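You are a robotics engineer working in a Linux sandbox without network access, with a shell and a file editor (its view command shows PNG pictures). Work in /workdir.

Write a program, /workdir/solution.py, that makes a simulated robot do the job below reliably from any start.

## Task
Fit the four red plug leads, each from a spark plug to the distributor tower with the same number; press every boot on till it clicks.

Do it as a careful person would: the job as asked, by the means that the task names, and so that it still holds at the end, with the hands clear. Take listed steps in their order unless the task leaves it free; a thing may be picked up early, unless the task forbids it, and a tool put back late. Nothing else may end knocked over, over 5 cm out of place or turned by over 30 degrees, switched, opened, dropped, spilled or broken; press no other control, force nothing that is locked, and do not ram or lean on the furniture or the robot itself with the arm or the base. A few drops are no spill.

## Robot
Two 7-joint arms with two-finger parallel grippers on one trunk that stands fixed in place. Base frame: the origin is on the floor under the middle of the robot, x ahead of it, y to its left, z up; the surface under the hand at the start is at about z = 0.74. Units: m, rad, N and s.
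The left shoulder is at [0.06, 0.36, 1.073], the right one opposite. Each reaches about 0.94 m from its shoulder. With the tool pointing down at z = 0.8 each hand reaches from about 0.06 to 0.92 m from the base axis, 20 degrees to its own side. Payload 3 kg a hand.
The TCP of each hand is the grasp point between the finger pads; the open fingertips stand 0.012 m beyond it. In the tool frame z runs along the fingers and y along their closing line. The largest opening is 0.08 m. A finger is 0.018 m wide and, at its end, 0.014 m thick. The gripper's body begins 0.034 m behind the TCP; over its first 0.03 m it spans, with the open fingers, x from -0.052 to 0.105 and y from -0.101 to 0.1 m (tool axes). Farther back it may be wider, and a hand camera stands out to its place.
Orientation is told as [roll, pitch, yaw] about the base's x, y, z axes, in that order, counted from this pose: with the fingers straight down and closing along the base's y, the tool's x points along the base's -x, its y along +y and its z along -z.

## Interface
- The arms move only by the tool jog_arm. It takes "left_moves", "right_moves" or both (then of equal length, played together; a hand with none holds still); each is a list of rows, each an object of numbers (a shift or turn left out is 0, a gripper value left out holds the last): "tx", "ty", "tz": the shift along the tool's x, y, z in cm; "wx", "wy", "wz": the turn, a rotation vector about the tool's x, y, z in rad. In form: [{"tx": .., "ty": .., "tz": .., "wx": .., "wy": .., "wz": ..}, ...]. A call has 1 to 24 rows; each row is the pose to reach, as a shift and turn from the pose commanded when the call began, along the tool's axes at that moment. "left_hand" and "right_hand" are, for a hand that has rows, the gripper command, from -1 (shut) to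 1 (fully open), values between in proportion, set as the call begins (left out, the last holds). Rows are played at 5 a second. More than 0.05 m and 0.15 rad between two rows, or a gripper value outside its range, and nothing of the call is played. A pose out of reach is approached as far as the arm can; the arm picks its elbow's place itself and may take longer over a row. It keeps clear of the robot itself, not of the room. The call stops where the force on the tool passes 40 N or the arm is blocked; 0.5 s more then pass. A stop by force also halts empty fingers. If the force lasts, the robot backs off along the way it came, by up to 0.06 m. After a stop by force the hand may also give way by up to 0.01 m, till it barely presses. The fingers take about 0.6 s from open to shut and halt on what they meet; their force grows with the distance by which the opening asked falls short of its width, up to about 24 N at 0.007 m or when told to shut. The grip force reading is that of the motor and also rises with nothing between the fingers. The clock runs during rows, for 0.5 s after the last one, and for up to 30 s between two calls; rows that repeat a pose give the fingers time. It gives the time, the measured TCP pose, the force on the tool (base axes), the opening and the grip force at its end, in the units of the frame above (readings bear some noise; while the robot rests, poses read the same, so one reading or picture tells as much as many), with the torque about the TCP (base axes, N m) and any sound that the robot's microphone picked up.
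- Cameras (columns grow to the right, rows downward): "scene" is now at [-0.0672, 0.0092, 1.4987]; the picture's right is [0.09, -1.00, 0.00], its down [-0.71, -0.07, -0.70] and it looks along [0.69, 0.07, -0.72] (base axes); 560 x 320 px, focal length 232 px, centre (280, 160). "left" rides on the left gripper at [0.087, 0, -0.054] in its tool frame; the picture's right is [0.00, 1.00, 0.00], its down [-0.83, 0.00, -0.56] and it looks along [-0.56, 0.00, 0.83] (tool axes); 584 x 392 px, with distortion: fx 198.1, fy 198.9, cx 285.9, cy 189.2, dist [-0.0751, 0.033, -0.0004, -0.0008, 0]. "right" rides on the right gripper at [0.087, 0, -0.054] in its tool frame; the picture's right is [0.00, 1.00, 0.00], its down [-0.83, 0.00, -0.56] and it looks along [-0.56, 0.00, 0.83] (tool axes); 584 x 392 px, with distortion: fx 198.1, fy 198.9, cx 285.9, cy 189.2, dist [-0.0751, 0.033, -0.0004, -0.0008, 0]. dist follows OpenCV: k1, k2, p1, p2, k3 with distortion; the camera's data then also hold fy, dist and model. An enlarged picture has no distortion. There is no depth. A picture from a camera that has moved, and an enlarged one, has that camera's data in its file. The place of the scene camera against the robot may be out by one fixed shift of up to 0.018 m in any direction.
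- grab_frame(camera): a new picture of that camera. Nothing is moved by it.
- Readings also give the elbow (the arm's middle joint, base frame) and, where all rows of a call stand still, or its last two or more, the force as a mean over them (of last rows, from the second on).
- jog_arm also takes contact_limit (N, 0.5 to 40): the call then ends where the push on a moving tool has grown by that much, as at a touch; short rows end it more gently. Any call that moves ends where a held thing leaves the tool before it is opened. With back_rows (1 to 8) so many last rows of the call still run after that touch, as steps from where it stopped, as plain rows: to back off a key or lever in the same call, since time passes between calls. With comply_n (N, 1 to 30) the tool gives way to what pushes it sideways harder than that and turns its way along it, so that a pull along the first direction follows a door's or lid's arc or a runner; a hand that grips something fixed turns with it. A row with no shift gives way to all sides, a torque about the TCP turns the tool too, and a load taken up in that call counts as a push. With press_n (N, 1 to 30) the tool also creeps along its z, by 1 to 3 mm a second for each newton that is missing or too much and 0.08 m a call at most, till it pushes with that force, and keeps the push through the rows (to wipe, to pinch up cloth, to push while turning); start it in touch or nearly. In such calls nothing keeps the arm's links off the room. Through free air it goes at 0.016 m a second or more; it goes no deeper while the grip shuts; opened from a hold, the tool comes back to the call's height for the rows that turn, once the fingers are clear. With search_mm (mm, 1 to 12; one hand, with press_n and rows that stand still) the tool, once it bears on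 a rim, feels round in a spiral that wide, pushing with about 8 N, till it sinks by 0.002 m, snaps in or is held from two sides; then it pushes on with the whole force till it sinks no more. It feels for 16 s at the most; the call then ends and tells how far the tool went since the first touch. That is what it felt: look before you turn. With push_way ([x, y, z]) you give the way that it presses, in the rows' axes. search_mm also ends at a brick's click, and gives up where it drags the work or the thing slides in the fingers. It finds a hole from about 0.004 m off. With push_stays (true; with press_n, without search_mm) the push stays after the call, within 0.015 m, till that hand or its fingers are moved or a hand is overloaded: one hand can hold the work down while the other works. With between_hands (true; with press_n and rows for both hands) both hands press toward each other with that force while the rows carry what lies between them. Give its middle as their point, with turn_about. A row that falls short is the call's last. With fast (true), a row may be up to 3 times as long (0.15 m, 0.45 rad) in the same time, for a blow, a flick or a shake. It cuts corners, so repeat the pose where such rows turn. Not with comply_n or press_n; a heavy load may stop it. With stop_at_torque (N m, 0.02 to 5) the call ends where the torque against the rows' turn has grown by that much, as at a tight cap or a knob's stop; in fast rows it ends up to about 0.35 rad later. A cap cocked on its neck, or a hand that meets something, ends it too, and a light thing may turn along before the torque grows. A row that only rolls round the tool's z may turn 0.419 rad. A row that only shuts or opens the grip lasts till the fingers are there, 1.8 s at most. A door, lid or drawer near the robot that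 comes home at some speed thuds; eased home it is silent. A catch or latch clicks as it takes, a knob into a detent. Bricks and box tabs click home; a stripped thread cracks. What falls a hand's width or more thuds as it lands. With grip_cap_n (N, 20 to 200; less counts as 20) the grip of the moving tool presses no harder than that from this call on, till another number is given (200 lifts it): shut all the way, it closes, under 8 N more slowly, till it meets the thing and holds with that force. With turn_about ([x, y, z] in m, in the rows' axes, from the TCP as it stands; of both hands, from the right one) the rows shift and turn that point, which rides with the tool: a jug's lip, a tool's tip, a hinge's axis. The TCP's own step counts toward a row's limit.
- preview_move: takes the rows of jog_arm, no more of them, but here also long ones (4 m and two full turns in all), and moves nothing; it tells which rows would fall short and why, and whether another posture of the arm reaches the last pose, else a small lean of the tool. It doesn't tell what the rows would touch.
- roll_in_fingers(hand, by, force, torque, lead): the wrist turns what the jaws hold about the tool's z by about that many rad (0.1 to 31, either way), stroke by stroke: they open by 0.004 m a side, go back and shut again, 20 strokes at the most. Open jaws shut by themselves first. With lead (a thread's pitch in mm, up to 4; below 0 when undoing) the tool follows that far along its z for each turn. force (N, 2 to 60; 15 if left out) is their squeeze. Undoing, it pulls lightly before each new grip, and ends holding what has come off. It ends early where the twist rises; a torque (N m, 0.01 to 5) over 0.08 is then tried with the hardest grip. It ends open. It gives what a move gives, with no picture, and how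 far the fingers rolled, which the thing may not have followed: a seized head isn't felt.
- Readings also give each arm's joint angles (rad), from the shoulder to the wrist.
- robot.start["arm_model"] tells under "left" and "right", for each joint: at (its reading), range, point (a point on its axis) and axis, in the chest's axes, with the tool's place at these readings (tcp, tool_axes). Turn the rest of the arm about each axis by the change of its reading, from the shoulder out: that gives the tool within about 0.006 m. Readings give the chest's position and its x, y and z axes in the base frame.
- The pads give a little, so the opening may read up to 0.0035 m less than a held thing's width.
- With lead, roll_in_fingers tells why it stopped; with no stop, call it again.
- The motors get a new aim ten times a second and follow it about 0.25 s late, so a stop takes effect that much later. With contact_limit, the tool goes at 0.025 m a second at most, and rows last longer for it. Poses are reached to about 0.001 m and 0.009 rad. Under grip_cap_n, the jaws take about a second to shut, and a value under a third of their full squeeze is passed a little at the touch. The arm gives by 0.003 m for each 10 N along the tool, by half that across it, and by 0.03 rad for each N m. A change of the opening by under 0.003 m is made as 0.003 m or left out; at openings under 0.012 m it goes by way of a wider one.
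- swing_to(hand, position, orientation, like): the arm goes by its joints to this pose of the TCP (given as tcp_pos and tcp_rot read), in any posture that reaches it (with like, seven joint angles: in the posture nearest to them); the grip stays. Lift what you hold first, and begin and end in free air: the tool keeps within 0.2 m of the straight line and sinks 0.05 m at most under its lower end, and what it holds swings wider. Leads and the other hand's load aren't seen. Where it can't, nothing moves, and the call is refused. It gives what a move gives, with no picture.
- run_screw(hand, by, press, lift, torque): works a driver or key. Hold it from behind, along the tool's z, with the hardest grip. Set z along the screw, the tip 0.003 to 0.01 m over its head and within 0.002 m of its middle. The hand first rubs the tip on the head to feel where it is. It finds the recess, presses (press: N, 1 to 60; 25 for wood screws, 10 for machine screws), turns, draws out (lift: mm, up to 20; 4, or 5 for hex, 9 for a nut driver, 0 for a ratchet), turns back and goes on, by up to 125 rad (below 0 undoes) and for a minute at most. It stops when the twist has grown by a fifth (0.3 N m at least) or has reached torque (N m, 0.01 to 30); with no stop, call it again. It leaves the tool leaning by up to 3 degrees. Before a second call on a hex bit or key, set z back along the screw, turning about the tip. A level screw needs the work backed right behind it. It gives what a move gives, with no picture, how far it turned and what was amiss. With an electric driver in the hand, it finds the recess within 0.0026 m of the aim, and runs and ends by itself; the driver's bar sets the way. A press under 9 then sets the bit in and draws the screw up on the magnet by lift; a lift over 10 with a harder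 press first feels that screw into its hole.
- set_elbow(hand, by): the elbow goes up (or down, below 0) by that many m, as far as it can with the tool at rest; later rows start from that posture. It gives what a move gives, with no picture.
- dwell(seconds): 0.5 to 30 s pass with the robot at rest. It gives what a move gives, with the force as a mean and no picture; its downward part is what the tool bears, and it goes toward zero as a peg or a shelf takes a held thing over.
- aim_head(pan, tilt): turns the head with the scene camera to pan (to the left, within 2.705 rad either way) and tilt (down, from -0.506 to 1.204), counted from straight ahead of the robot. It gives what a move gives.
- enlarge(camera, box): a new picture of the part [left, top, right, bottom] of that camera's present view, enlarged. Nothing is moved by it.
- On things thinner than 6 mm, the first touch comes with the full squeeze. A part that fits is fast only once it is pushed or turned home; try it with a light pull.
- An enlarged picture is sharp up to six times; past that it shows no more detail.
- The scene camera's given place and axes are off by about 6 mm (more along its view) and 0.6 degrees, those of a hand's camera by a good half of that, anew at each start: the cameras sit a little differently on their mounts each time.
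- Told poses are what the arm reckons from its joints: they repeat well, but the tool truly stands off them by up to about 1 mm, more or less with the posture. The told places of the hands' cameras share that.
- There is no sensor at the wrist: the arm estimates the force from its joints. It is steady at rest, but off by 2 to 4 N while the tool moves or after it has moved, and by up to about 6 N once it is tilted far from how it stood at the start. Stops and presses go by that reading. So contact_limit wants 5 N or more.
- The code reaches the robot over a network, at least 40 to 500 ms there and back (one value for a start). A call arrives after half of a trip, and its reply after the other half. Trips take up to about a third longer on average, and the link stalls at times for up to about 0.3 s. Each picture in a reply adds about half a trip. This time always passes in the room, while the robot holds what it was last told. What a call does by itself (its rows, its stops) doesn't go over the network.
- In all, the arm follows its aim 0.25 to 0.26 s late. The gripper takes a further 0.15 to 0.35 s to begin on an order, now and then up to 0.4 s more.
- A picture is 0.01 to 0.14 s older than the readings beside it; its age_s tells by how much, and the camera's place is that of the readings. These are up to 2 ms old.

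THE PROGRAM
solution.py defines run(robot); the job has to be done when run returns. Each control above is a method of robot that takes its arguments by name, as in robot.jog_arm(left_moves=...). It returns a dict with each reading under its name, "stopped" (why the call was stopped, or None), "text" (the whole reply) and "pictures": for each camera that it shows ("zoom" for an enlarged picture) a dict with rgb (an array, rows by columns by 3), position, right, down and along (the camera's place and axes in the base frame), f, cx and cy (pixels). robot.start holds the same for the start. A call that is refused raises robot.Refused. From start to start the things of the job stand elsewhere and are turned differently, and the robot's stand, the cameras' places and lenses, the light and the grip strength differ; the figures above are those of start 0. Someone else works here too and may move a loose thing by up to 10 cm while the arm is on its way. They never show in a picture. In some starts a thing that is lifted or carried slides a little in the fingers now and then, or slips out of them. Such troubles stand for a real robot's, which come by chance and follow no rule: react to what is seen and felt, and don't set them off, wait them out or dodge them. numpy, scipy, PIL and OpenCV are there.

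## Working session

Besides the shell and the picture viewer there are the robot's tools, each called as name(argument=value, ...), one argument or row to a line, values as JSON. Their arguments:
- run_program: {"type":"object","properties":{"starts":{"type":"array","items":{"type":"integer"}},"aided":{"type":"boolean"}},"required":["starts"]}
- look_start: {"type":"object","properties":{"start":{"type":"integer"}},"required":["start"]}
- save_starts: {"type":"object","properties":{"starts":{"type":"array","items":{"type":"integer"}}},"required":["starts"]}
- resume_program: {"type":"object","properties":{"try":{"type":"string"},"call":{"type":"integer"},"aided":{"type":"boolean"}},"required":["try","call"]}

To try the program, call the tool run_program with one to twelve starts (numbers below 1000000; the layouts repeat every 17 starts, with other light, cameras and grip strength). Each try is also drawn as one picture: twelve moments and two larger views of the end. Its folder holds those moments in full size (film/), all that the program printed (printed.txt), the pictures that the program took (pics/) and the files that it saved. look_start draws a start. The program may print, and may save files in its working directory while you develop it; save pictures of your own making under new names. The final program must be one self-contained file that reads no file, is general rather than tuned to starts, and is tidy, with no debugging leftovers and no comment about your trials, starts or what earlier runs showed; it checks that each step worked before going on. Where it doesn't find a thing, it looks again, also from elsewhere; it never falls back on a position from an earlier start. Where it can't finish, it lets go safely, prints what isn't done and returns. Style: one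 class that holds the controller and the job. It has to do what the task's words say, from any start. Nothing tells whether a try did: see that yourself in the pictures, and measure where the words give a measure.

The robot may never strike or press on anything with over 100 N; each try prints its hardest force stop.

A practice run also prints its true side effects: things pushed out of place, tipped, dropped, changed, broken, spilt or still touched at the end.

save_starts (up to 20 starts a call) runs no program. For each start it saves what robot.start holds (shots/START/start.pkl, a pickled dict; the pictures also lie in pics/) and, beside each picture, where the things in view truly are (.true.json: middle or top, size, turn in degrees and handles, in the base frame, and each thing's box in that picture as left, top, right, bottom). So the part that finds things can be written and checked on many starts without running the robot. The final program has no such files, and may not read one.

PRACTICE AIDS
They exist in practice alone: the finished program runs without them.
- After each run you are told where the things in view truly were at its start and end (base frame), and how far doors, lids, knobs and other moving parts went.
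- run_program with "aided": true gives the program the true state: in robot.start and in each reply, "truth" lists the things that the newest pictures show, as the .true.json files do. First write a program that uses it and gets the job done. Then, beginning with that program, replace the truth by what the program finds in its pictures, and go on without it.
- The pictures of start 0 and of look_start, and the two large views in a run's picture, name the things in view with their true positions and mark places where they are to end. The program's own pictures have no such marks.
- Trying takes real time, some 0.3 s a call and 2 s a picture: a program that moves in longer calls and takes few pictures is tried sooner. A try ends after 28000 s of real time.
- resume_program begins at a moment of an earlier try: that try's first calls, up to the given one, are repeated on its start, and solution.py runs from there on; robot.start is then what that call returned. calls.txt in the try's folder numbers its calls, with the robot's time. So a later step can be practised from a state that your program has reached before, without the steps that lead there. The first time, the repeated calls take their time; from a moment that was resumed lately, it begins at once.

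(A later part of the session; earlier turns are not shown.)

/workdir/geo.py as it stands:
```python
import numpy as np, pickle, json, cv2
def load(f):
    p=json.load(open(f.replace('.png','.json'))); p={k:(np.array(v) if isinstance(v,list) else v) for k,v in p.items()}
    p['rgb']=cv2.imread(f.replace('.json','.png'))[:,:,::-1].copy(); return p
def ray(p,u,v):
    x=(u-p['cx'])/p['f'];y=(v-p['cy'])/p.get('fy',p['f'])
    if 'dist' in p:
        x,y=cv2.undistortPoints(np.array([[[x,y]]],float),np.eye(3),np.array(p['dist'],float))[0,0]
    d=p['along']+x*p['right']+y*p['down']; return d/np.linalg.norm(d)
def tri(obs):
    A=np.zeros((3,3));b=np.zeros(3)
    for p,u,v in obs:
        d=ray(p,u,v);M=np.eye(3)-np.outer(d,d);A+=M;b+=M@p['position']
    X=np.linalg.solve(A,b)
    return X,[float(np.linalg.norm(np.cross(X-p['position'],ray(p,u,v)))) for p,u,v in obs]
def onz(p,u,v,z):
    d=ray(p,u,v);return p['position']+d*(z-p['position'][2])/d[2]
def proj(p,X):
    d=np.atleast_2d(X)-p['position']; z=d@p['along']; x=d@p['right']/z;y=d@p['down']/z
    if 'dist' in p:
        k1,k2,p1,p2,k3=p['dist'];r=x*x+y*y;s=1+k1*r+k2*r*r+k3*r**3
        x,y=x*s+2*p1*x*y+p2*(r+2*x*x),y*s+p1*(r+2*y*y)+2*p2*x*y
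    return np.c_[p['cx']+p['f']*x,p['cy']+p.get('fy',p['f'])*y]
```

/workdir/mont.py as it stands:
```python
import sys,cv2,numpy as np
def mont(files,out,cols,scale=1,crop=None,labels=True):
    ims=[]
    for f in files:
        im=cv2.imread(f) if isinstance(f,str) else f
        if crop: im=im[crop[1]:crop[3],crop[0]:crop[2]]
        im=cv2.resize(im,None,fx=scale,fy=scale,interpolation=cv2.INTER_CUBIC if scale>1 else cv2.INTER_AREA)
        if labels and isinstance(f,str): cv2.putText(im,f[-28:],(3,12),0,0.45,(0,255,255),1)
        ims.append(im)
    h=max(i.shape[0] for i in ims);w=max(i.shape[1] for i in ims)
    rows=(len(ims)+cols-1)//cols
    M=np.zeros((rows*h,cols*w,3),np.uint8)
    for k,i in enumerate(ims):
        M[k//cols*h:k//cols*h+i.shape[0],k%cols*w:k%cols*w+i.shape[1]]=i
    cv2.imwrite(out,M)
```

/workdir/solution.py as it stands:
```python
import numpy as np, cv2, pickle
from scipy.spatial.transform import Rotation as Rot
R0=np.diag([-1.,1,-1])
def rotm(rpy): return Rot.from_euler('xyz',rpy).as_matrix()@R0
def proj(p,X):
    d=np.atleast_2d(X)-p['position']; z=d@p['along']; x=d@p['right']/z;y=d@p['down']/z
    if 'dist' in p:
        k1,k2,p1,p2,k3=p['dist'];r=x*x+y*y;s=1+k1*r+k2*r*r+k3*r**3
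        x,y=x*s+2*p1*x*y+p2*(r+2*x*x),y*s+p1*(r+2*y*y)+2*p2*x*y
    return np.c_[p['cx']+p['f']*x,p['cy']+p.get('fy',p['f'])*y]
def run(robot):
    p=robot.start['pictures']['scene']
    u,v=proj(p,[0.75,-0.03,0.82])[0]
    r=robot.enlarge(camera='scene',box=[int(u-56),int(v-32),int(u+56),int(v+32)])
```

View /workdir/v/a.png

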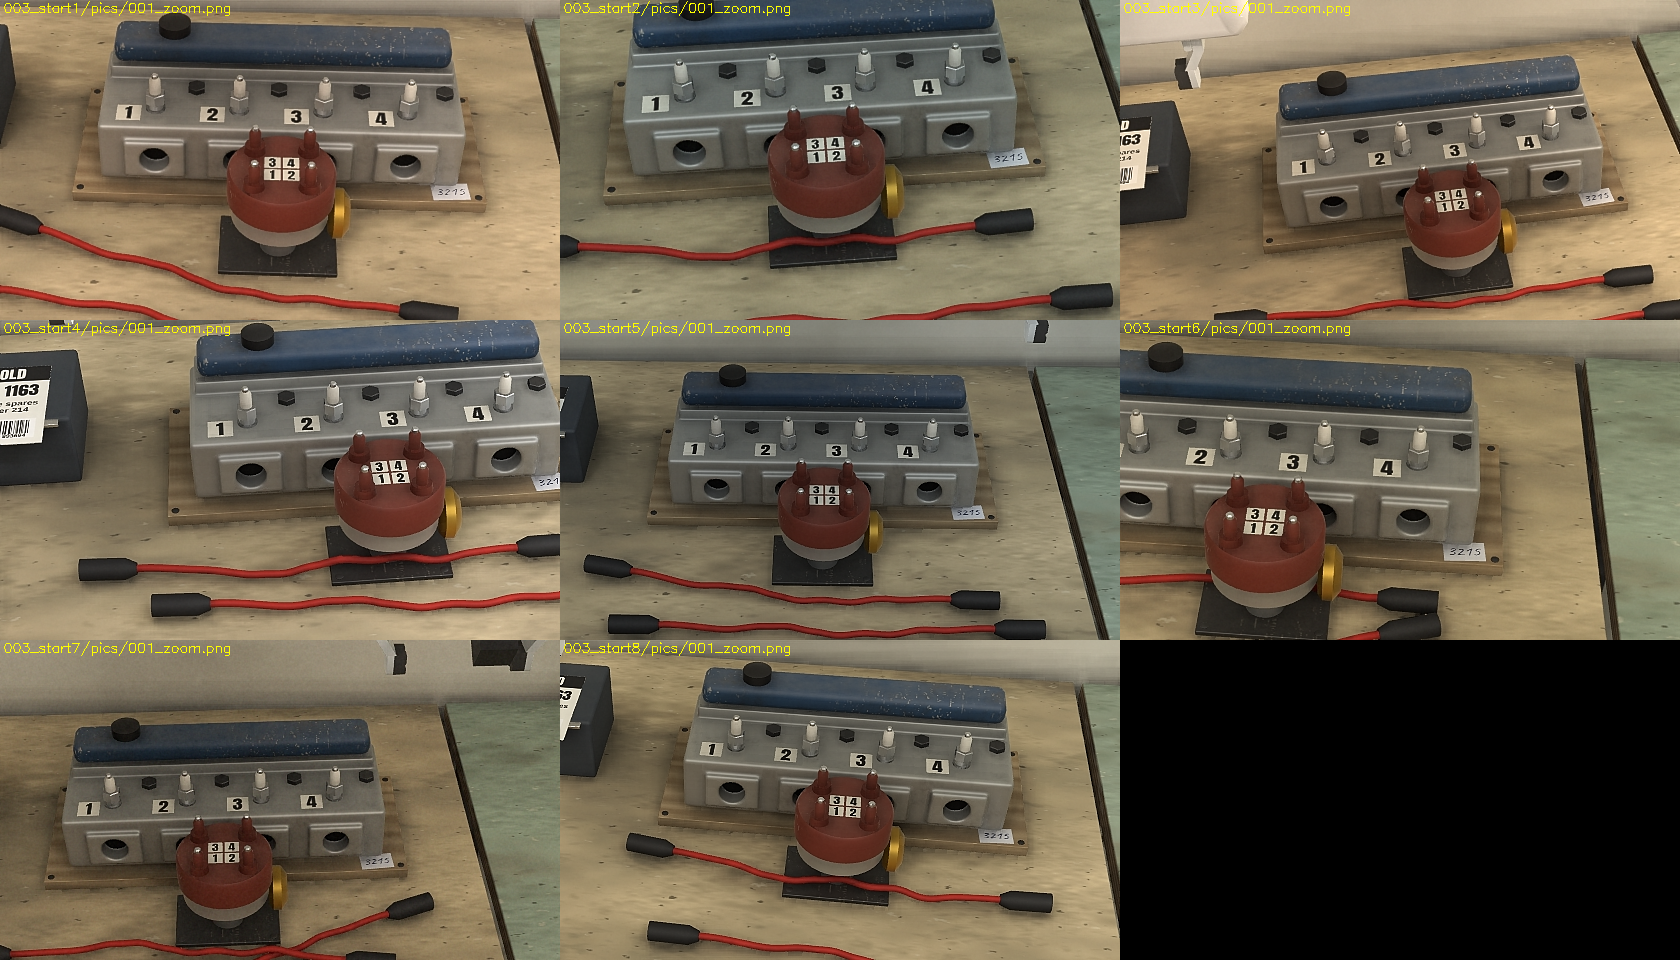

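```bash
cd /workdir; cat > base.py <<'E'
import numpy as np, cv2, pickle, time
from scipy.spatial.transform import Rotation as Rot
np.set_printoptions(precision=4,suppress=True,linewidth=200)
R0=np.diag([-1.,1,-1])
def rotm(rpy): return Rot.from_euler('xyz',rpy).as_matrix()@R0
def rpy(R): return Rot.from_matrix(R@R0).as_euler('xyz')
def unit(v): v=np.array(v,float); return v/np.linalg.norm(v)
def frame(z,x):
    z=unit(z); x=unit(np.array(x,float)-z*np.dot(x,z)); return np.c_[x,np.cross(z,x),z]
def proj(p,X):
    d=np.atleast_2d(X)-p['position']; z=d@p['along']; x=d@p['right']/z;y=d@p['down']/z
    if 'dist' in p:
        k1,k2,p1,p2,k3=p['dist'];r=x*x+y*y;s=1+k1*r+k2*r*r+k3*r**3
        x,y=x*s+2*p1*x*y+p2*(r+2*x*x),y*s+p1*(r+2*y*y)+2*p2*x*y
    return np.c_[p['cx']+p['f']*x,p['cy']+p.get('fy',p['f'])*y]
class C:
    def __init__(s,robot):
        s.r=robot; s.last=robot.start; s.n=0
    def pose(s,h): return np.array(s.last[h+'_tcp_pos']),rotm(s.last[h+'_tcp_rot'])
    def show(s,h):
        L=s.last
        extra=[l for l in L['text'].split('\n') if not l.startswith(('left_','right_','chest','head pan','clock')) and 'joints allow' not in l]
        print(h,L['clock'],L[h+'_tcp_pos'],L[h+'_tcp_rot'],'F',L[h+'_contact_force'],'w',L[h+'_gripper_width'],L[h+'_grasp_force'],'q',L[h+'_joint angles'],L['stopped'] or '',extra or '')
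    def move(s,h,p,R,step=0.04,**kw):
        while True:
            p0,Rc=s.pose(h)
            d=Rc.T@(np.array(p)-p0); w=Rot.from_matrix(Rc.T@R).as_rotvec()
            n=int(max(np.linalg.norm(d)/step,np.linalg.norm(w)/0.13))+1
            rows=[dict(zip(['tx','ty','tz','wx','wy','wz'],map(float,np.r_[d*100,w]*(k+1)/n))) for k in range(min(n,24))]
            s.last=s.r.jog_arm(**{h+'_moves':rows},**kw)
            s.show(h)
            if n<=24 or s.last['stopped']: break
    def grip(s,h,v):
        s.last=s.r.jog_arm(**{h+'_moves':[{}]*3,h+'_hand':v}); s.show(h)
    def swing(s,h,p,R,**kw):
        s.last=s.r.swing_to(hand=h,position=list(map(float,p)),orientation=list(map(float,rpy(R))),**kw); s.show(h)
    def zoom(s,cam,X,half):
        p=s.r.grab_frame(camera=cam)['pictures'][cam]
        u,v=proj(p,X)[0]; H,W=p['rgb'].shape[:2]
        w=half*p['f']/((np.array(X)-p['position'])@p['along']); h=w*H/W
        u=np.clip(u,w,W-w); v=np.clip(v,h,H-h)
        return s.r.enlarge(camera=cam,box=[int(max(0,u-w)),int(max(0,v-h)),int(min(W,u+w)),int(min(H,v+h))])['pictures']['zoom']
E
cat > t1.py <<'E'
def run(robot):
    c=C(robot)
    # right hand seen from the left camera
    c.move('right',[0.5,-0.08,1.0],rotm([0,0,0]))
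    # left camera looks along -y
    def camframe(along,up):
        a=unit(along); d=-unit(np.array(up)-a*np.dot(up,a))
        x=-0.5627*a-0.8266*d; z=0.8266*a-0.5627*d
        return frame(z,x)
    def campose(pos,along,up):
        R=camframe(along,up); return np.array(pos)-R@[0.087,0,-0.054],R
    c.move('left',*campose([0.47,0.3,1.05],[0,-1,0],[0,0,-1]))
    c.zoom('left',[0.48,-0.08,1.05],0.17)
    c.move('right',[0.5,-0.08,1.0],rotm([0,0,np.pi/2]))
    c.zoom('left',[0.48,-0.08,1.05],0.17)
    c.move('right',[0.5,-0.08,1.0],rotm([0,0,0]))
    c.move('right',[0.5,-0.08,1.0],rotm([0,0,-np.pi/2]))
    c.zoom('left',[0.48,-0.08,1.05],0.17)
    c.move('right',[0.5,-0.08,1.0],rotm([0,0,0]))
    c.move('right',[0.5,-0.05,1.05],rotm([np.pi/2,0,0]))
    c.zoom('left',[0.48,-0.08,1.05],0.17)
    c.zoom('left',[0.5,-0.05,1.05],0.06)
    c.move('right',[0.5,-0.3,1.1],rotm([0,0,0]))
    # fixture from the side
    c.move('left',*campose([0.66,0.33,0.90],[0.1,-1,-0.2],[0,0,-1]))
    c.zoom('left',[0.72,0.05,0.83],0.14)
    c.zoom('left',[0.655,0.03,0.85],0.06)
    c.zoom('left',[0.755,0.14,0.84],0.045)
E
cat base.py t1.py > solution.py
```

```text
(no output)
```

run_program(
  starts=[0],
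)

```text
start 0: the program ran to its end; ended at 33 s after 25 calls; force stops 0; side effects: none; picture: runs/004_start0/film.png
truly, at the start (base frame, m): plug lead middle [0.461, 0.014, 0.745]; lead boot middle [0.436, 0.199, 0.749], turned 8.0 degrees; lead boot middle [0.486, -0.172, 0.749], turned -173.0 degrees; plug lead middle [0.619, 0.106, 0.745]; lead boot middle [0.62, 0.293, 0.749], turned 2.0 degrees; lead boot middle [0.619, -0.081, 0.749], turned 179.0 degrees; plug lead middle [0.547, 0.013, 0.745]; lead boot middle [0.55, 0.2, 0.749], turned 0.0 degrees; lead boot middle [0.544, -0.174, 0.749], turned 178.0 degrees; plug lead middle [0.637, 0.013, 0.749]; lead boot middle [0.633, 0.2, 0.75], turned -169.0 degrees; lead boot middle [0.642, -0.174, 0.749], turned 1.0 degrees; sold label middle [0.808, 0.36, 0.815], turned -90.0 degrees; red tape gun middle [0.602, 0.424, 0.769], turned 10.0 degrees; label feeder middle [0.834, 0.36, 0.777], turned -90.0 degrees
truly, at the end (base frame, m): plug lead middle [0.461, 0.014, 0.745]; lead boot middle [0.436, 0.199, 0.749], turned 8.0 degrees; lead boot middle [0.486, -0.172, 0.749], turned -173.0 degrees; plug lead middle [0.619, 0.106, 0.745]; lead boot middle [0.62, 0.293, 0.749], turned 2.0 degrees; lead boot middle [0.619, -0.081, 0.749], turned 179.0 degrees; plug lead middle [0.547, 0.013, 0.745]; lead boot middle [0.55, 0.2, 0.749], turned 0.0 degrees; lead boot middle [0.544, -0.174, 0.749], turned 178.0 degrees; plug lead middle [0.637, 0.013, 0.749]; lead boot middle [0.633, 0.2, 0.75], turned -169.0 degrees; lead boot middle [0.642, -0.174, 0.749], turned 1.0 degrees; sold label middle [0.808, 0.36, 0.815], turned -90.0 degrees; red tape gun middle [0.602, 0.424, 0.769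], turned 10.0 degrees; label feeder middle [0.834, 0.36, 0.777], turned -90.0 degrees; caliper pad middle [0.567, -0.495, 0.78], turned -90.0 degrees
right 1.6 [0.4998, -0.0799, 0.9998] [-0.002, 0.0, -0.002] F [0.4, 0.7, 0.5] w 0.08 0.0 q [0.356, 0.009, 0.211, 2.255, -0.003, 0.88, 0.571]  
left 5.0 [0.47, 0.2064, 1.0917] [0.007, -0.976, -1.579] F [0.2, 0.3, 1.8] w 0.08 0.1 q [0.459, -0.375, -0.4, 2.539, 0.969, 1.105, -2.03]  
right 8.6 [0.5002, -0.0801, 0.9998] [0.003, 0.002, 1.571] F [-0.5, 0.7, 0.3] w 0.08 0.0 q [0.344, 0.01, 0.223, 2.25, -0.003, 0.885, -1.002]  
right 12.2 [0.4999, -0.0795, 0.9998] [-0.002, -0.002, 0.0] F [0.1, 1.0, 0.0] w 0.08 0.2 q [0.347, 0.009, 0.22, 2.253, -0.005, 0.88, 0.572]  
right 18.0 [0.4999, -0.0801, 1.0009] [0.002, 0.0, -1.574] F [-1.0, 0.5, 0.0] w 0.08 0.0 q [2.056, 0.686, -1.621, 2.203, 0.778, 1.124, 1.593]  
right 21.6 [0.5003, -0.0801, 1.0002] [0.005, 0.002, 0.005] F [-1.2, 1.1, -0.1] w 0.08 0.0 q [2.08, 0.305, -1.559, 2.241, 0.389, 0.934, 0.279]  
right 25.5 [0.4996, -0.0494, 1.0494] [1.566, -0.002, -0.007] F [-3.2, 1.1, 0.1] w 0.08 0.1 q [2.384, -0.15, -2.101, 2.424, 1.724, 1.295, -0.97]  
right 29.5 [0.5014, -0.3005, 1.0991] [0.004, -0.002, 0.0] F [-0.9, 2.3, -0.9] w 0.08 0.0 q [2.059, 0.717, -2.119, 2.311, 0.623, 1.312, -0.374]  
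left 31.6 [0.6697, 0.2317, 0.9228] [0.002, -0.777, -1.473] F [-2.1, 0.9, 2.0] w 0.08 0.0 q [0.408, 0.452, -0.403, 1.958, 1.18, 1.059, -2.208]
```

```bash
cd /workdir; python3 -c "
from mont import *
import glob
mont(sorted(glob.glob('runs/004_start0/pics/*_zoom.png')),'v/a.png',3,1)
"
```

```text
(no output)
```

View /workdir/v/a.png

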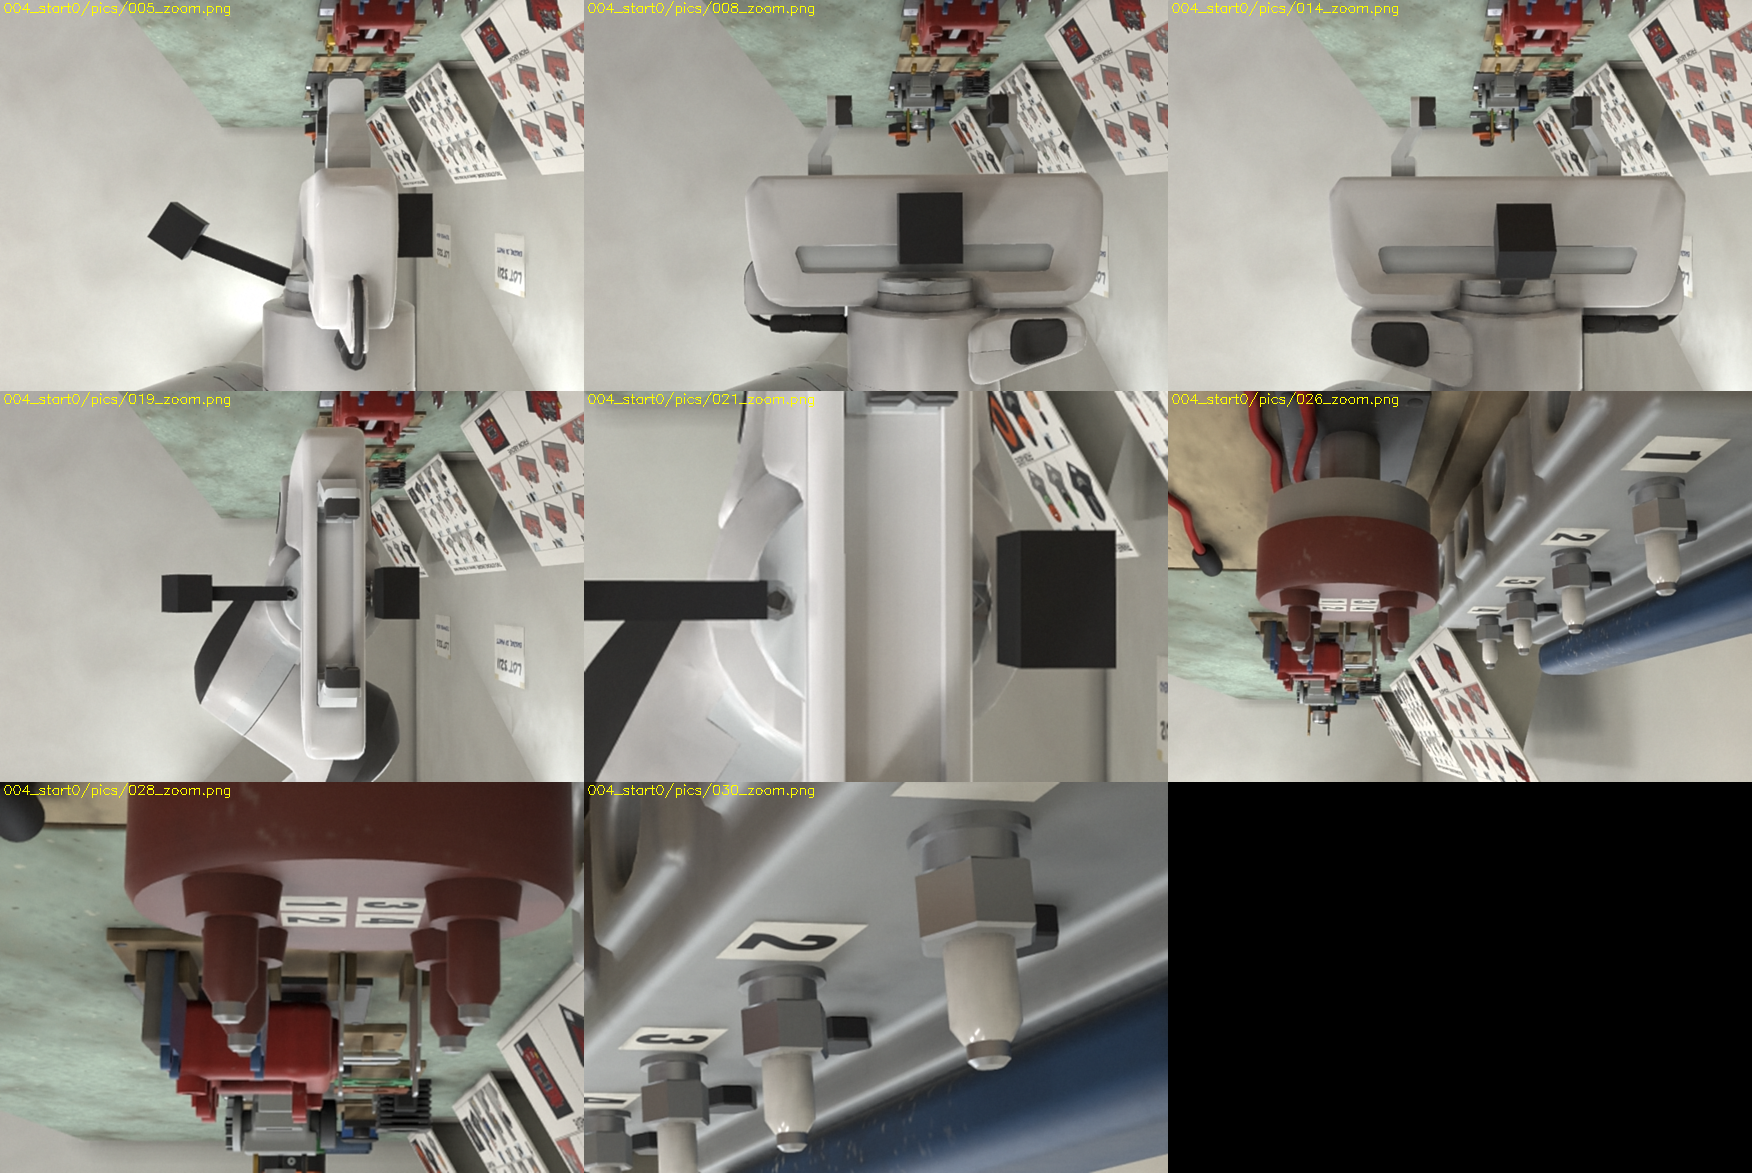

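```bash
cd /workdir; python3 -c "
from geo import *
np.set_printoptions(precision=4,suppress=True)
D='runs/004_start0/pics/'
def ony(p,u,v,y):
    d=ray(p,u,v);return p['position']+d*(y-p['position'][1])/d[1]
a=load(D+'005_zoom.png')
tcp=np.array([0.4998,-0.0799,0.9998])
def tool(X): d=X-tcp; return np.array([-d[0],d[1],-d[2]])
for n,u,v,y in [('cam',175,202,0.012),('cam',209,224,.012),('cam',187,259,.012),('cam',148,236,.012),('stalk',290,272,0),('stalk',286,285,0),('box',432,194,.018),('box',432,257,.018),('box',399,194,.018),('body',316,169,.1),('body',393,169,.1),('body',398,320,.1),('body',310,320,.1),('body',302,190,.1),('link7',263,312,0),('link7',415,303,0),('fing',329,79,.05),('fing',363,79,.05),('fing',327,166,.055),('fing',370,166,.055)]:
    print(n,tool(ony(a,u,v,-0.0799+y)))
a=load(D+'008_zoom.png')
for n,u,v,y in [('box',899-584,193,.052),('box',963-584,263,.052),('body',757-584,176,.02),('body',1093-584,176,.02),('body',1103-584,220,.0),('body',745-584,205,.0),('pad',852-584,97,.009),('pad',852-584,125,.009),('pad',835-584,125,.009),('pad',827-584,97,.009),('f',808-584,176,.01),('f',830-584,176,.01),('f',828-584,128,.01),('l7',1087-584,340,0.06),('l7',975-584,315,0.06)]:
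    X=ony(a,u,v,-0.08+y);d=X-[0.5002,-0.0801,0.9998];print(n,d)
E=load(D+'026_zoom.png');F=load(D+'028_zoom.png');G=load(D+'030_zoom.png')
D2='runs/002_start0/pics/'
a=load(D2+'004_zoom.png');b=load(D2+'007_zoom.png')
print(tri([(F,230,1020-782),(b,1028-584,497-392),(a,1604-1168,104)]))
print(tri([(F,473,1021-782),(b,1004-584,619-392),(a,1598-1168,180)]))
print(tri([(F,242,1051-782),(b,898-584,498-392),(a,1547-1168,104)]))
print(tri([(G,990-584,1064-782),(b,1138-584,744-392),(a,1710-1168,286)]))
print(tri([(G,792-584,1149-782),(b,1001-584,745-392),(a,1611-1168,287)]))
print('tower')
for u,v in [(230,1020),(213,1012),(246,1012),(213,1000),(205,980),(258,980),(205,922),(258,922),(187,912),(275,912),(183,882),(283,882),(125,880)]: print(ony(F,u,v-782,0.050))
print('plug')
for u,v in [(990,1064),(968,1055),(1011,1055),(966,1042),(951,1020),(1022,1020),(945,940),(1015,940),(922,935),(1037,925),(915,870),(910,835),(1030,825)]: print(ony(G,u-584,v-782,0.141))
"
```

```text
cam [ 0.0877  0.012  -0.0522]
cam [ 0.0682  0.012  -0.0648]
cam [ 0.0809  0.012  -0.0849]
cam [ 0.1032  0.012  -0.0716]
stalk [ 0.0215  0.     -0.0939]
stalk [ 0.0239  0.     -0.1016]
box [-0.0584  0.018  -0.048 ]
box [-0.0583  0.018  -0.0836]
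box [-0.0398  0.018  -0.048 ]
body [ 0.0121  0.1    -0.0377]
body [-0.0215  0.1    -0.0378]
body [-0.0236  0.1    -0.1037]
body [ 0.0148  0.1    -0.1036]
body [ 0.0182  0.1    -0.0469]
link7 [ 0.0376  0.     -0.1175]
link7 [-0.0525  0.     -0.1124]
fing [0.0022 0.05   0.011 ]
fing [-0.0153  0.05    0.0109]
fing [ 0.0037  0.055  -0.034 ]
fing [-0.018   0.055  -0.0341]
box [-0.0099  0.0521  0.0476]
box [0.0228 0.0521 0.0835]
body [-0.0877  0.0201  0.0375]
body [0.1009 0.0201 0.0379]
body [0.1141 0.0001 0.0633]
body [-0.0981  0.0001  0.0539]
pad [-0.0344  0.0091 -0.0085]
pad [-0.0344  0.0091  0.0077]
pad [-0.0443  0.0091  0.0077]
pad [-0.0489  0.0091 -0.0085]
f [-0.0599  0.0101  0.0372]
f [-0.0472  0.0101  0.0372]
f [-0.0483  0.0101  0.0095]
l7 [0.0833 0.0601 0.1213]
l7 [0.0274 0.0601 0.1087]
(array([0.6361, 0.0484, 0.8609]), [0.00663095455319788, 0.006049379650741778, 0.005814942807630267])
(array([0.6827, 0.0513, 0.8591]), [0.007123103106020202, 0.0047278996091277194, 0.0058302952746694895])
(array([0.6363, 0.0079, 0.8617]), [0.006746047508448696, 0.003315088634477811, 0.0035521620086056186])
(array([0.7622, 0.1492, 0.8513]), [0.006435789337662077, 0.0028821023978356612, 0.0036443039324673956])
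(array([0.7629, 0.0719, 0.8513]), [0.006516214323787765, 0.0031252117051843867, 0.0034853373619784522])
tower
[0.6428 0.05   0.861 ]
[0.6396 0.05   0.8595]
[0.6458 0.05   0.8594]
[0.6395 0.05   0.8572]
[0.6378 0.05   0.8533]
[0.648  0.05   0.8531]
[0.6375 0.05   0.8419]
[0.6477 0.05   0.8417]
[0.634 0.05  0.84 ]
[0.6509 0.05   0.8396]
[0.633 0.05  0.834]
[0.6523 0.05   0.8336]
[0.6219 0.05   0.8338]
plug
[0.7728 0.141  0.8529]
[0.7692 0.141  0.8515]
[0.7764 0.141  0.8514]
[0.7691 0.141  0.8494]
[0.7669 0.141  0.8459]
[0.7788 0.141  0.8456]
[0.7671 0.141  0.8326]
[0.779  0.141  0.8322]
[0.7633 0.141  0.8319]
[0.783  0.141  0.8295]
[0.7631 0.141  0.8209]
[0.7627 0.141  0.8148]
[0.7836 0.141  0.8122]
```

```bash
cd /workdir; cat >> base.py <<'E'
    def both(s,goals,step=0.04,ang=0.13,**kw):
        # goals: hand -> list of (p,R) waypoints (equal count)
        cur={h:s.pose(h) for h in goals}; seq={h:[] for h in goals}
        for k in range(len(next(iter(goals.values())))):
            n=1
            for h in goals:
                p,R=goals[h][k]; n=max(n,int(max(np.linalg.norm(p-cur[h][0])/step,Rot.from_matrix(cur[h][1].T@R).magnitude()/ang))+1)
            for h in goals:
                p,R=goals[h][k]; p0,R0_=cur[h]; w=Rot.from_matrix(R0_.T@R).as_rotvec()
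                seq[h]+=[(p0+(p-p0)*(i+1)/n,R0_@Rot.from_rotvec(w*(i+1)/n).as_matrix()) for i in range(n)]
                cur[h]=(np.array(p),R)
        N=len(seq[h])
        for a in range(0,N,24):
            args={}
            for h in goals:
                p0,Rc=s.pose(h)
                args[h+'_moves']=[dict(zip(['tx','ty','tz','wx','wy','wz'],map(float,np.r_[Rc.T@(p-p0)*100,Rot.from_matrix(Rc.T@R).as_rotvec()]))) for p,R in seq[h][a:a+24]]
            s.last=s.r.jog_arm(**args,**kw)
            for h in goals: s.show(h)
            if s.last['stopped']: break
UP=np.array([0,0,1.])
def grip_frame(m,side,th):
    # m: toward the mouth, side: from boot toward hand (perpendicular to m)
    m=unit(m); n=unit(side-m*np.dot(side,m))
    return frame(np.sin(th)*m-np.cos(th)*n,np.cos(th)*m+np.sin(th)*n)
def az(a): a=np.radians(a); return np.array([np.cos(a),np.sin(a),0])
E
cat > t2.py <<'E'
def run(robot):
    c=C(robot)
    th=np.radians(45)
    c.move('right',[0.5,-0.35,1.05],rotm([0,0,np.pi/2]))
    b=np.array([0.436,0.199,0.7495]); m=az(98)
    R=grip_frame(m,UP,th); p=b+UP*0.0065
    c.move('left',p+UP*0.1,R,left_hand=-0.1)
    c.zoom('left',b,0.08)
    c.move('left',p+UP*0.015,R)
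    c.move('left',p-UP*0.005,R,step=0.003,contact_limit=5)
    c.zoom('left',b,0.05)
    c.move('left',p,R)
    c.grip('left',-1)
    c.zoom('left',b,0.05)
    c.move('left',p+UP*0.05,R)
    c.zoom('left',b+UP*0.05,0.05)
    c.zoom('scene',[0.5,0,0.8],0.35)
    c.move('left',[0.45,0.15,0.90],grip_frame(-UP,az(90),th))
    c.zoom('scene',[0.5,0,0.8],0.35)
    c.zoom('right',[0.45,0.05,0.85],0.35)
    c.move('left',[0.45,0.15,1.05],grip_frame(-UP,az(90),th))
    c.zoom('scene',[0.5,0,0.9],0.35)
    c.move('left',[0.45,0.15,1.15],grip_frame(-UP,az(90),th))
    c.zoom('scene',[0.5,0,0.95],0.35)
    robot.dwell(seconds=1)
    c.zoom('scene',[0.5,0,0.95],0.35)
    c.zoom('left',c.pose('left')[0],0.05)
E
cat base.py t2.py > solution.py
```

```text
(no output)
```

run_program(
  starts=[0],
)

```text
start 0: the program ran to its end; ended at 25 s after 33 calls; force stops 0; side effects: ht0 a is still touched; picture: runs/005_start0/film.png
truly, at the start (base frame, m): plug lead middle [0.461, 0.014, 0.745]; lead boot middle [0.436, 0.199, 0.749], turned 8.0 degrees; lead boot middle [0.486, -0.172, 0.749], turned -173.0 degrees; plug lead middle [0.619, 0.106, 0.745]; lead boot middle [0.62, 0.293, 0.749], turned 2.0 degrees; lead boot middle [0.619, -0.081, 0.749], turned 179.0 degrees; plug lead middle [0.547, 0.013, 0.745]; lead boot middle [0.55, 0.2, 0.749], turned 0.0 degrees; lead boot middle [0.544, -0.174, 0.749], turned 178.0 degrees; plug lead middle [0.637, 0.013, 0.749]; lead boot middle [0.633, 0.2, 0.75], turned -169.0 degrees; lead boot middle [0.642, -0.174, 0.749], turned 1.0 degrees; sold label middle [0.808, 0.36, 0.815], turned -90.0 degrees; red tape gun middle [0.602, 0.424, 0.769], turned 10.0 degrees; label feeder middle [0.834, 0.36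, 0.777], turned -90.0 degrees
truly, at the end (base frame, m): plug lead middle [0.482, 0.054, 1.125]; lead boot middle [0.45, 0.144, 1.15], turned -93.0 degrees; lead boot middle [0.503, -0.006, 0.963], turned -52.0 degrees; plug lead middle [0.619, 0.106, 0.745]; lead boot middle [0.62, 0.293, 0.749], turned 2.0 degrees; lead boot middle [0.619, -0.081, 0.749], turned 179.0 degrees; plug lead middle [0.547, 0.013, 0.745]; lead boot middle [0.55, 0.2, 0.749], turned 0.0 degrees; lead boot middle [0.544, -0.174, 0.75], turned -119.0 degrees; plug lead middle [0.637, 0.013, 0.749]; lead boot middle [0.633, 0.2, 0.75], turned -169.0 degrees; lead boot middle [0.642, -0.174, 0.749], turned 1.0 degrees; caliper pad middle [0.567, -0.495, 0.78], turned -90.0 degrees; caliper pad middle [0.615, -0.495, 0.78], turned -90.0 degrees; pad shim middle [0.665, -0.495, 0.786], turned -90.0 degrees; pad shim middle [0.707, -0.495, 0.786], turned -90.0 degrees
right 3.2 [0.5004, -0.3494, 1.0499] [0.0, -0.002, 1.575] F [-0.4, 2.5, 0.4] w 0.08 0.1 q [0.265, -0.305, -0.232, 2.45, -0.08, 0.991, -1.487]  
left 6.6 [0.4358, 0.1988, 0.8564] [0.004, 0.784, -1.431] F [0.5, -0.4, -1.4] w 0.0365 0.0 q [0.319, 0.312, 0.304, 2.311, -0.663, 1.241, -0.34]  
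left 8.2 [0.4359, 0.1991, 0.7709] [-0.006, 0.791, -1.435] F [0.5, -0.3, -1.8] w 0.0365 0.1 q [0.346, 0.541, 0.255, 2.246, -0.759, 1.14, -0.223]  
left 10.3 [0.4364, 0.1991, 0.7552] [0.005, 0.78, -1.428] F [0.6, 0.5, -1.6] w 0.0363 0.0 q [0.351, 0.576, 0.243, 2.238, -0.782, 1.107, -0.195] stopped in row 7 (left hand): the force on the tool changed by as much as was asked; the commanded pose now lies on the row's line, as far along as the tool got ["stopped in row 7 (left hand): the force on the tool changed by as much as was asked; the commanded pose now lies on the row's line, as far along as the tool got"]
left 11.5 [0.4351, 0.1988, 0.7561] [-0.005, 0.789, -1.435] F [1.3, 0.7, -2.2] w 0.0365 0.0 q [0.353, 0.578, 0.246, 2.232, -0.775, 1.121, -0.204]  
left 13.2 [0.4351, 0.1989, 0.756] [-0.005, 0.789, -1.435] F [1.2, 0.8, -2.2] w 0.0182 23.8 q [0.353, 0.578, 0.244, 2.232, -0.775, 1.121, -0.204]  
left 14.6 [0.4366, 0.1993, 0.8058] [-0.003, 0.787, -1.428] F [0.0, -0.1, -4.2] w 0.0182 24.6 q [0.333, 0.445, 0.274, 2.278, -0.716, 1.178, -0.269]  
left 18.5 [0.4496, 0.1496, 0.9] [0.007, -0.787, -1.574] F [-1.1, 1.5, -0.1] w 0.0182 24.2 q [-0.218, 0.021, 0.541, 2.615, 1.351, 0.747, -2.409]  
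left 20.8 [0.4496, 0.1507, 1.0506] [-0.005, -0.782, -1.571] F [-1.1, 0.6, -1.6] w 0.0182 24.5 q [-0.257, -0.389, 0.485, 2.58, 1.138, 1.094, -2.026]  
left 22.6 [0.4505, 0.1507, 1.1497] [-0.004, -0.791, -1.569] F [0.6, 0.6, 0.2] w 0.0182 24.2 q [-0.272, -0.522, 0.419, 2.454, 1.052, 1.293, -1.847]
```

```bash
cd /workdir; python3 -c "
from mont import *
import glob
mont(sorted(glob.glob('runs/005_start0/pics/*_zoom.png')),'v/a.png',3,1)
"
```

```text
(no output)
```

View /workdir/v/a.png

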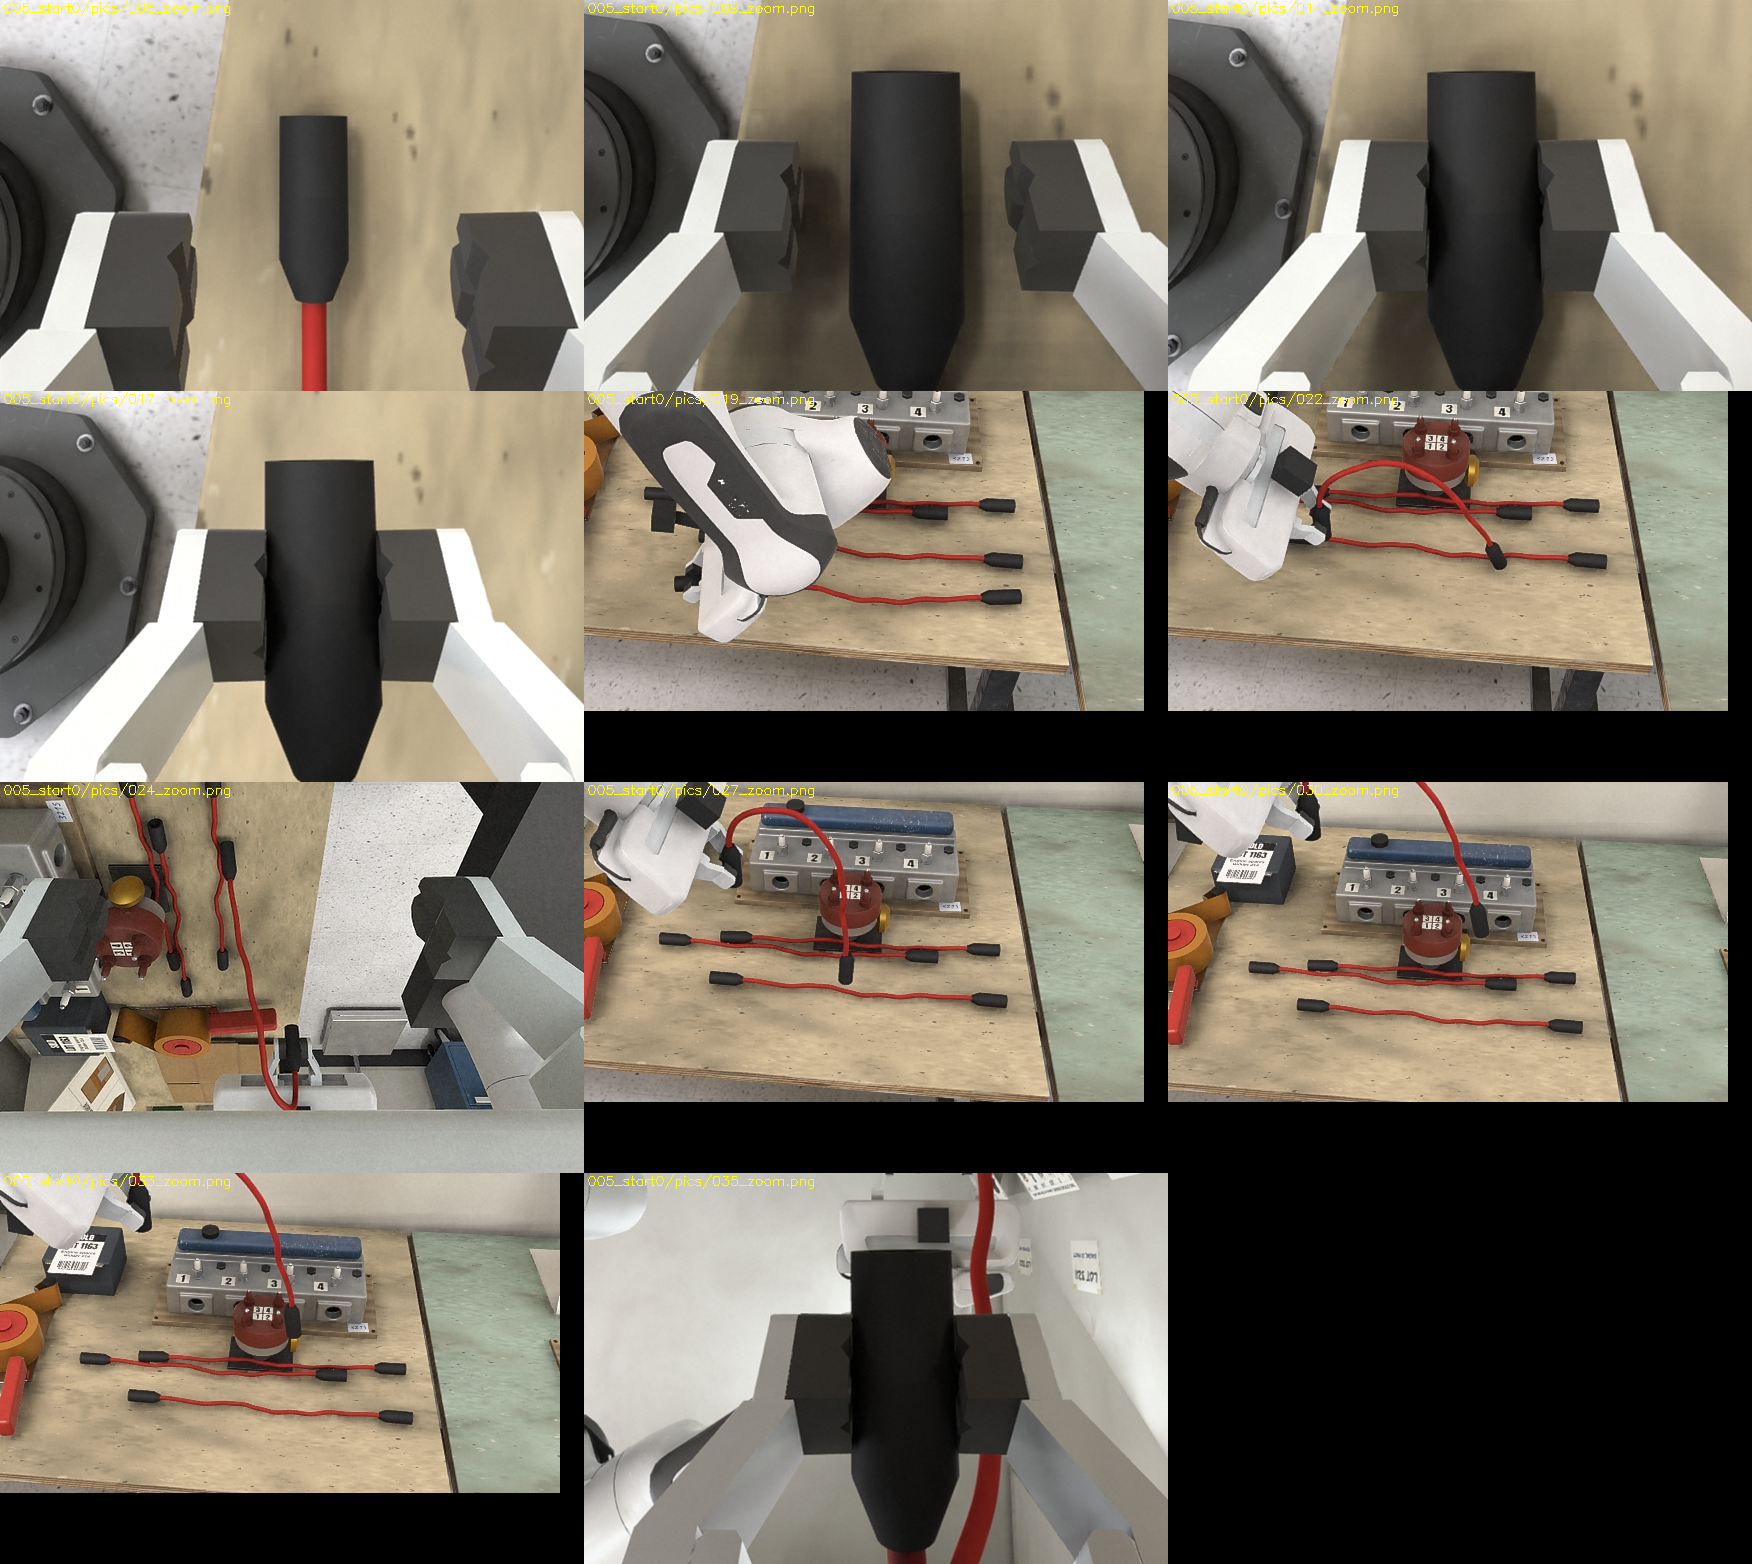

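```bash
cd /workdir; cat > t3.py <<'E'
def held(c,h,X,azim,th=np.radians(45)):
    R=grip_frame(-UP,az(azim),th)
    return np.array(X)+UP*0.024+az(azim)*0.0065,R
def run(robot):
    c=C(robot)
    th=np.radians(45)
    b=np.array([0.436,0.199,0.7495]); m=az(98)
    R=grip_frame(m,UP,th); p=b+UP*0.0065
    c.both({'left':[(p+UP*0.1,R)],'right':[(np.array([0.49,-0.25,0.95]),grip_frame(az(-83),UP,0))]},left_hand=-0.1,right_hand=-0.1)
    c.move('left',p,R,step=0.02)
    c.grip('left',-1)
    c.both({'left':[(p+UP*0.03,R),(p+UP*0.07-m*0.03,grip_frame(m,UP,-0.2))]})
    r=robot.grab_frame(camera='right')
    t=[x for x in r['truth'] if x['name']=='lead boot']; t=min(t,key=lambda x:np.linalg.norm(np.array(x['centre'])-[0.486,-0.172,0.75])); print(t)
    b=np.array(t['centre']); b[2]=0.7495; m=az(t['yaw']+90)
    if m[1]>0: m=-m
    R=grip_frame(m,UP,th); p=b+UP*0.0065
    c.move('right',p+UP*0.06,R)
    c.move('right',p,R,step=0.02)
    c.zoom('scene',[0.5,0,0.85],0.35)
    c.grip('right',-1)
    c.both({'right':[(p+UP*0.03,R),(p+UP*0.07-m*0.03,grip_frame(m,UP,-0.2))]})
    c.both({'left':[held(c,'left',[0.48,0.1,0.92],90)],'right':[held(c,'right',[0.48,-0.1,0.92],-90)]})
    c.zoom('scene',[0.5,0,0.95],0.35)
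    c.both({'left':[held(c,'left',[0.682,0.05,0.92],100),held(c,'left',[0.682,0.05,0.868],100)],'right':[held(c,'right',[0.72,-0.12,0.92],-90)]*2})
    c.zoom('scene',[0.7,0,0.95],0.25)
    c.zoom('scene',[0.682,0.05,0.87],0.08)
    c.zoom('left',[0.682,0.05,0.87],0.05)
    c.zoom('right',[0.682,0.05,0.87],0.05)
E
cat base.py t3.py > solution.py
```

```text
(no output)
```

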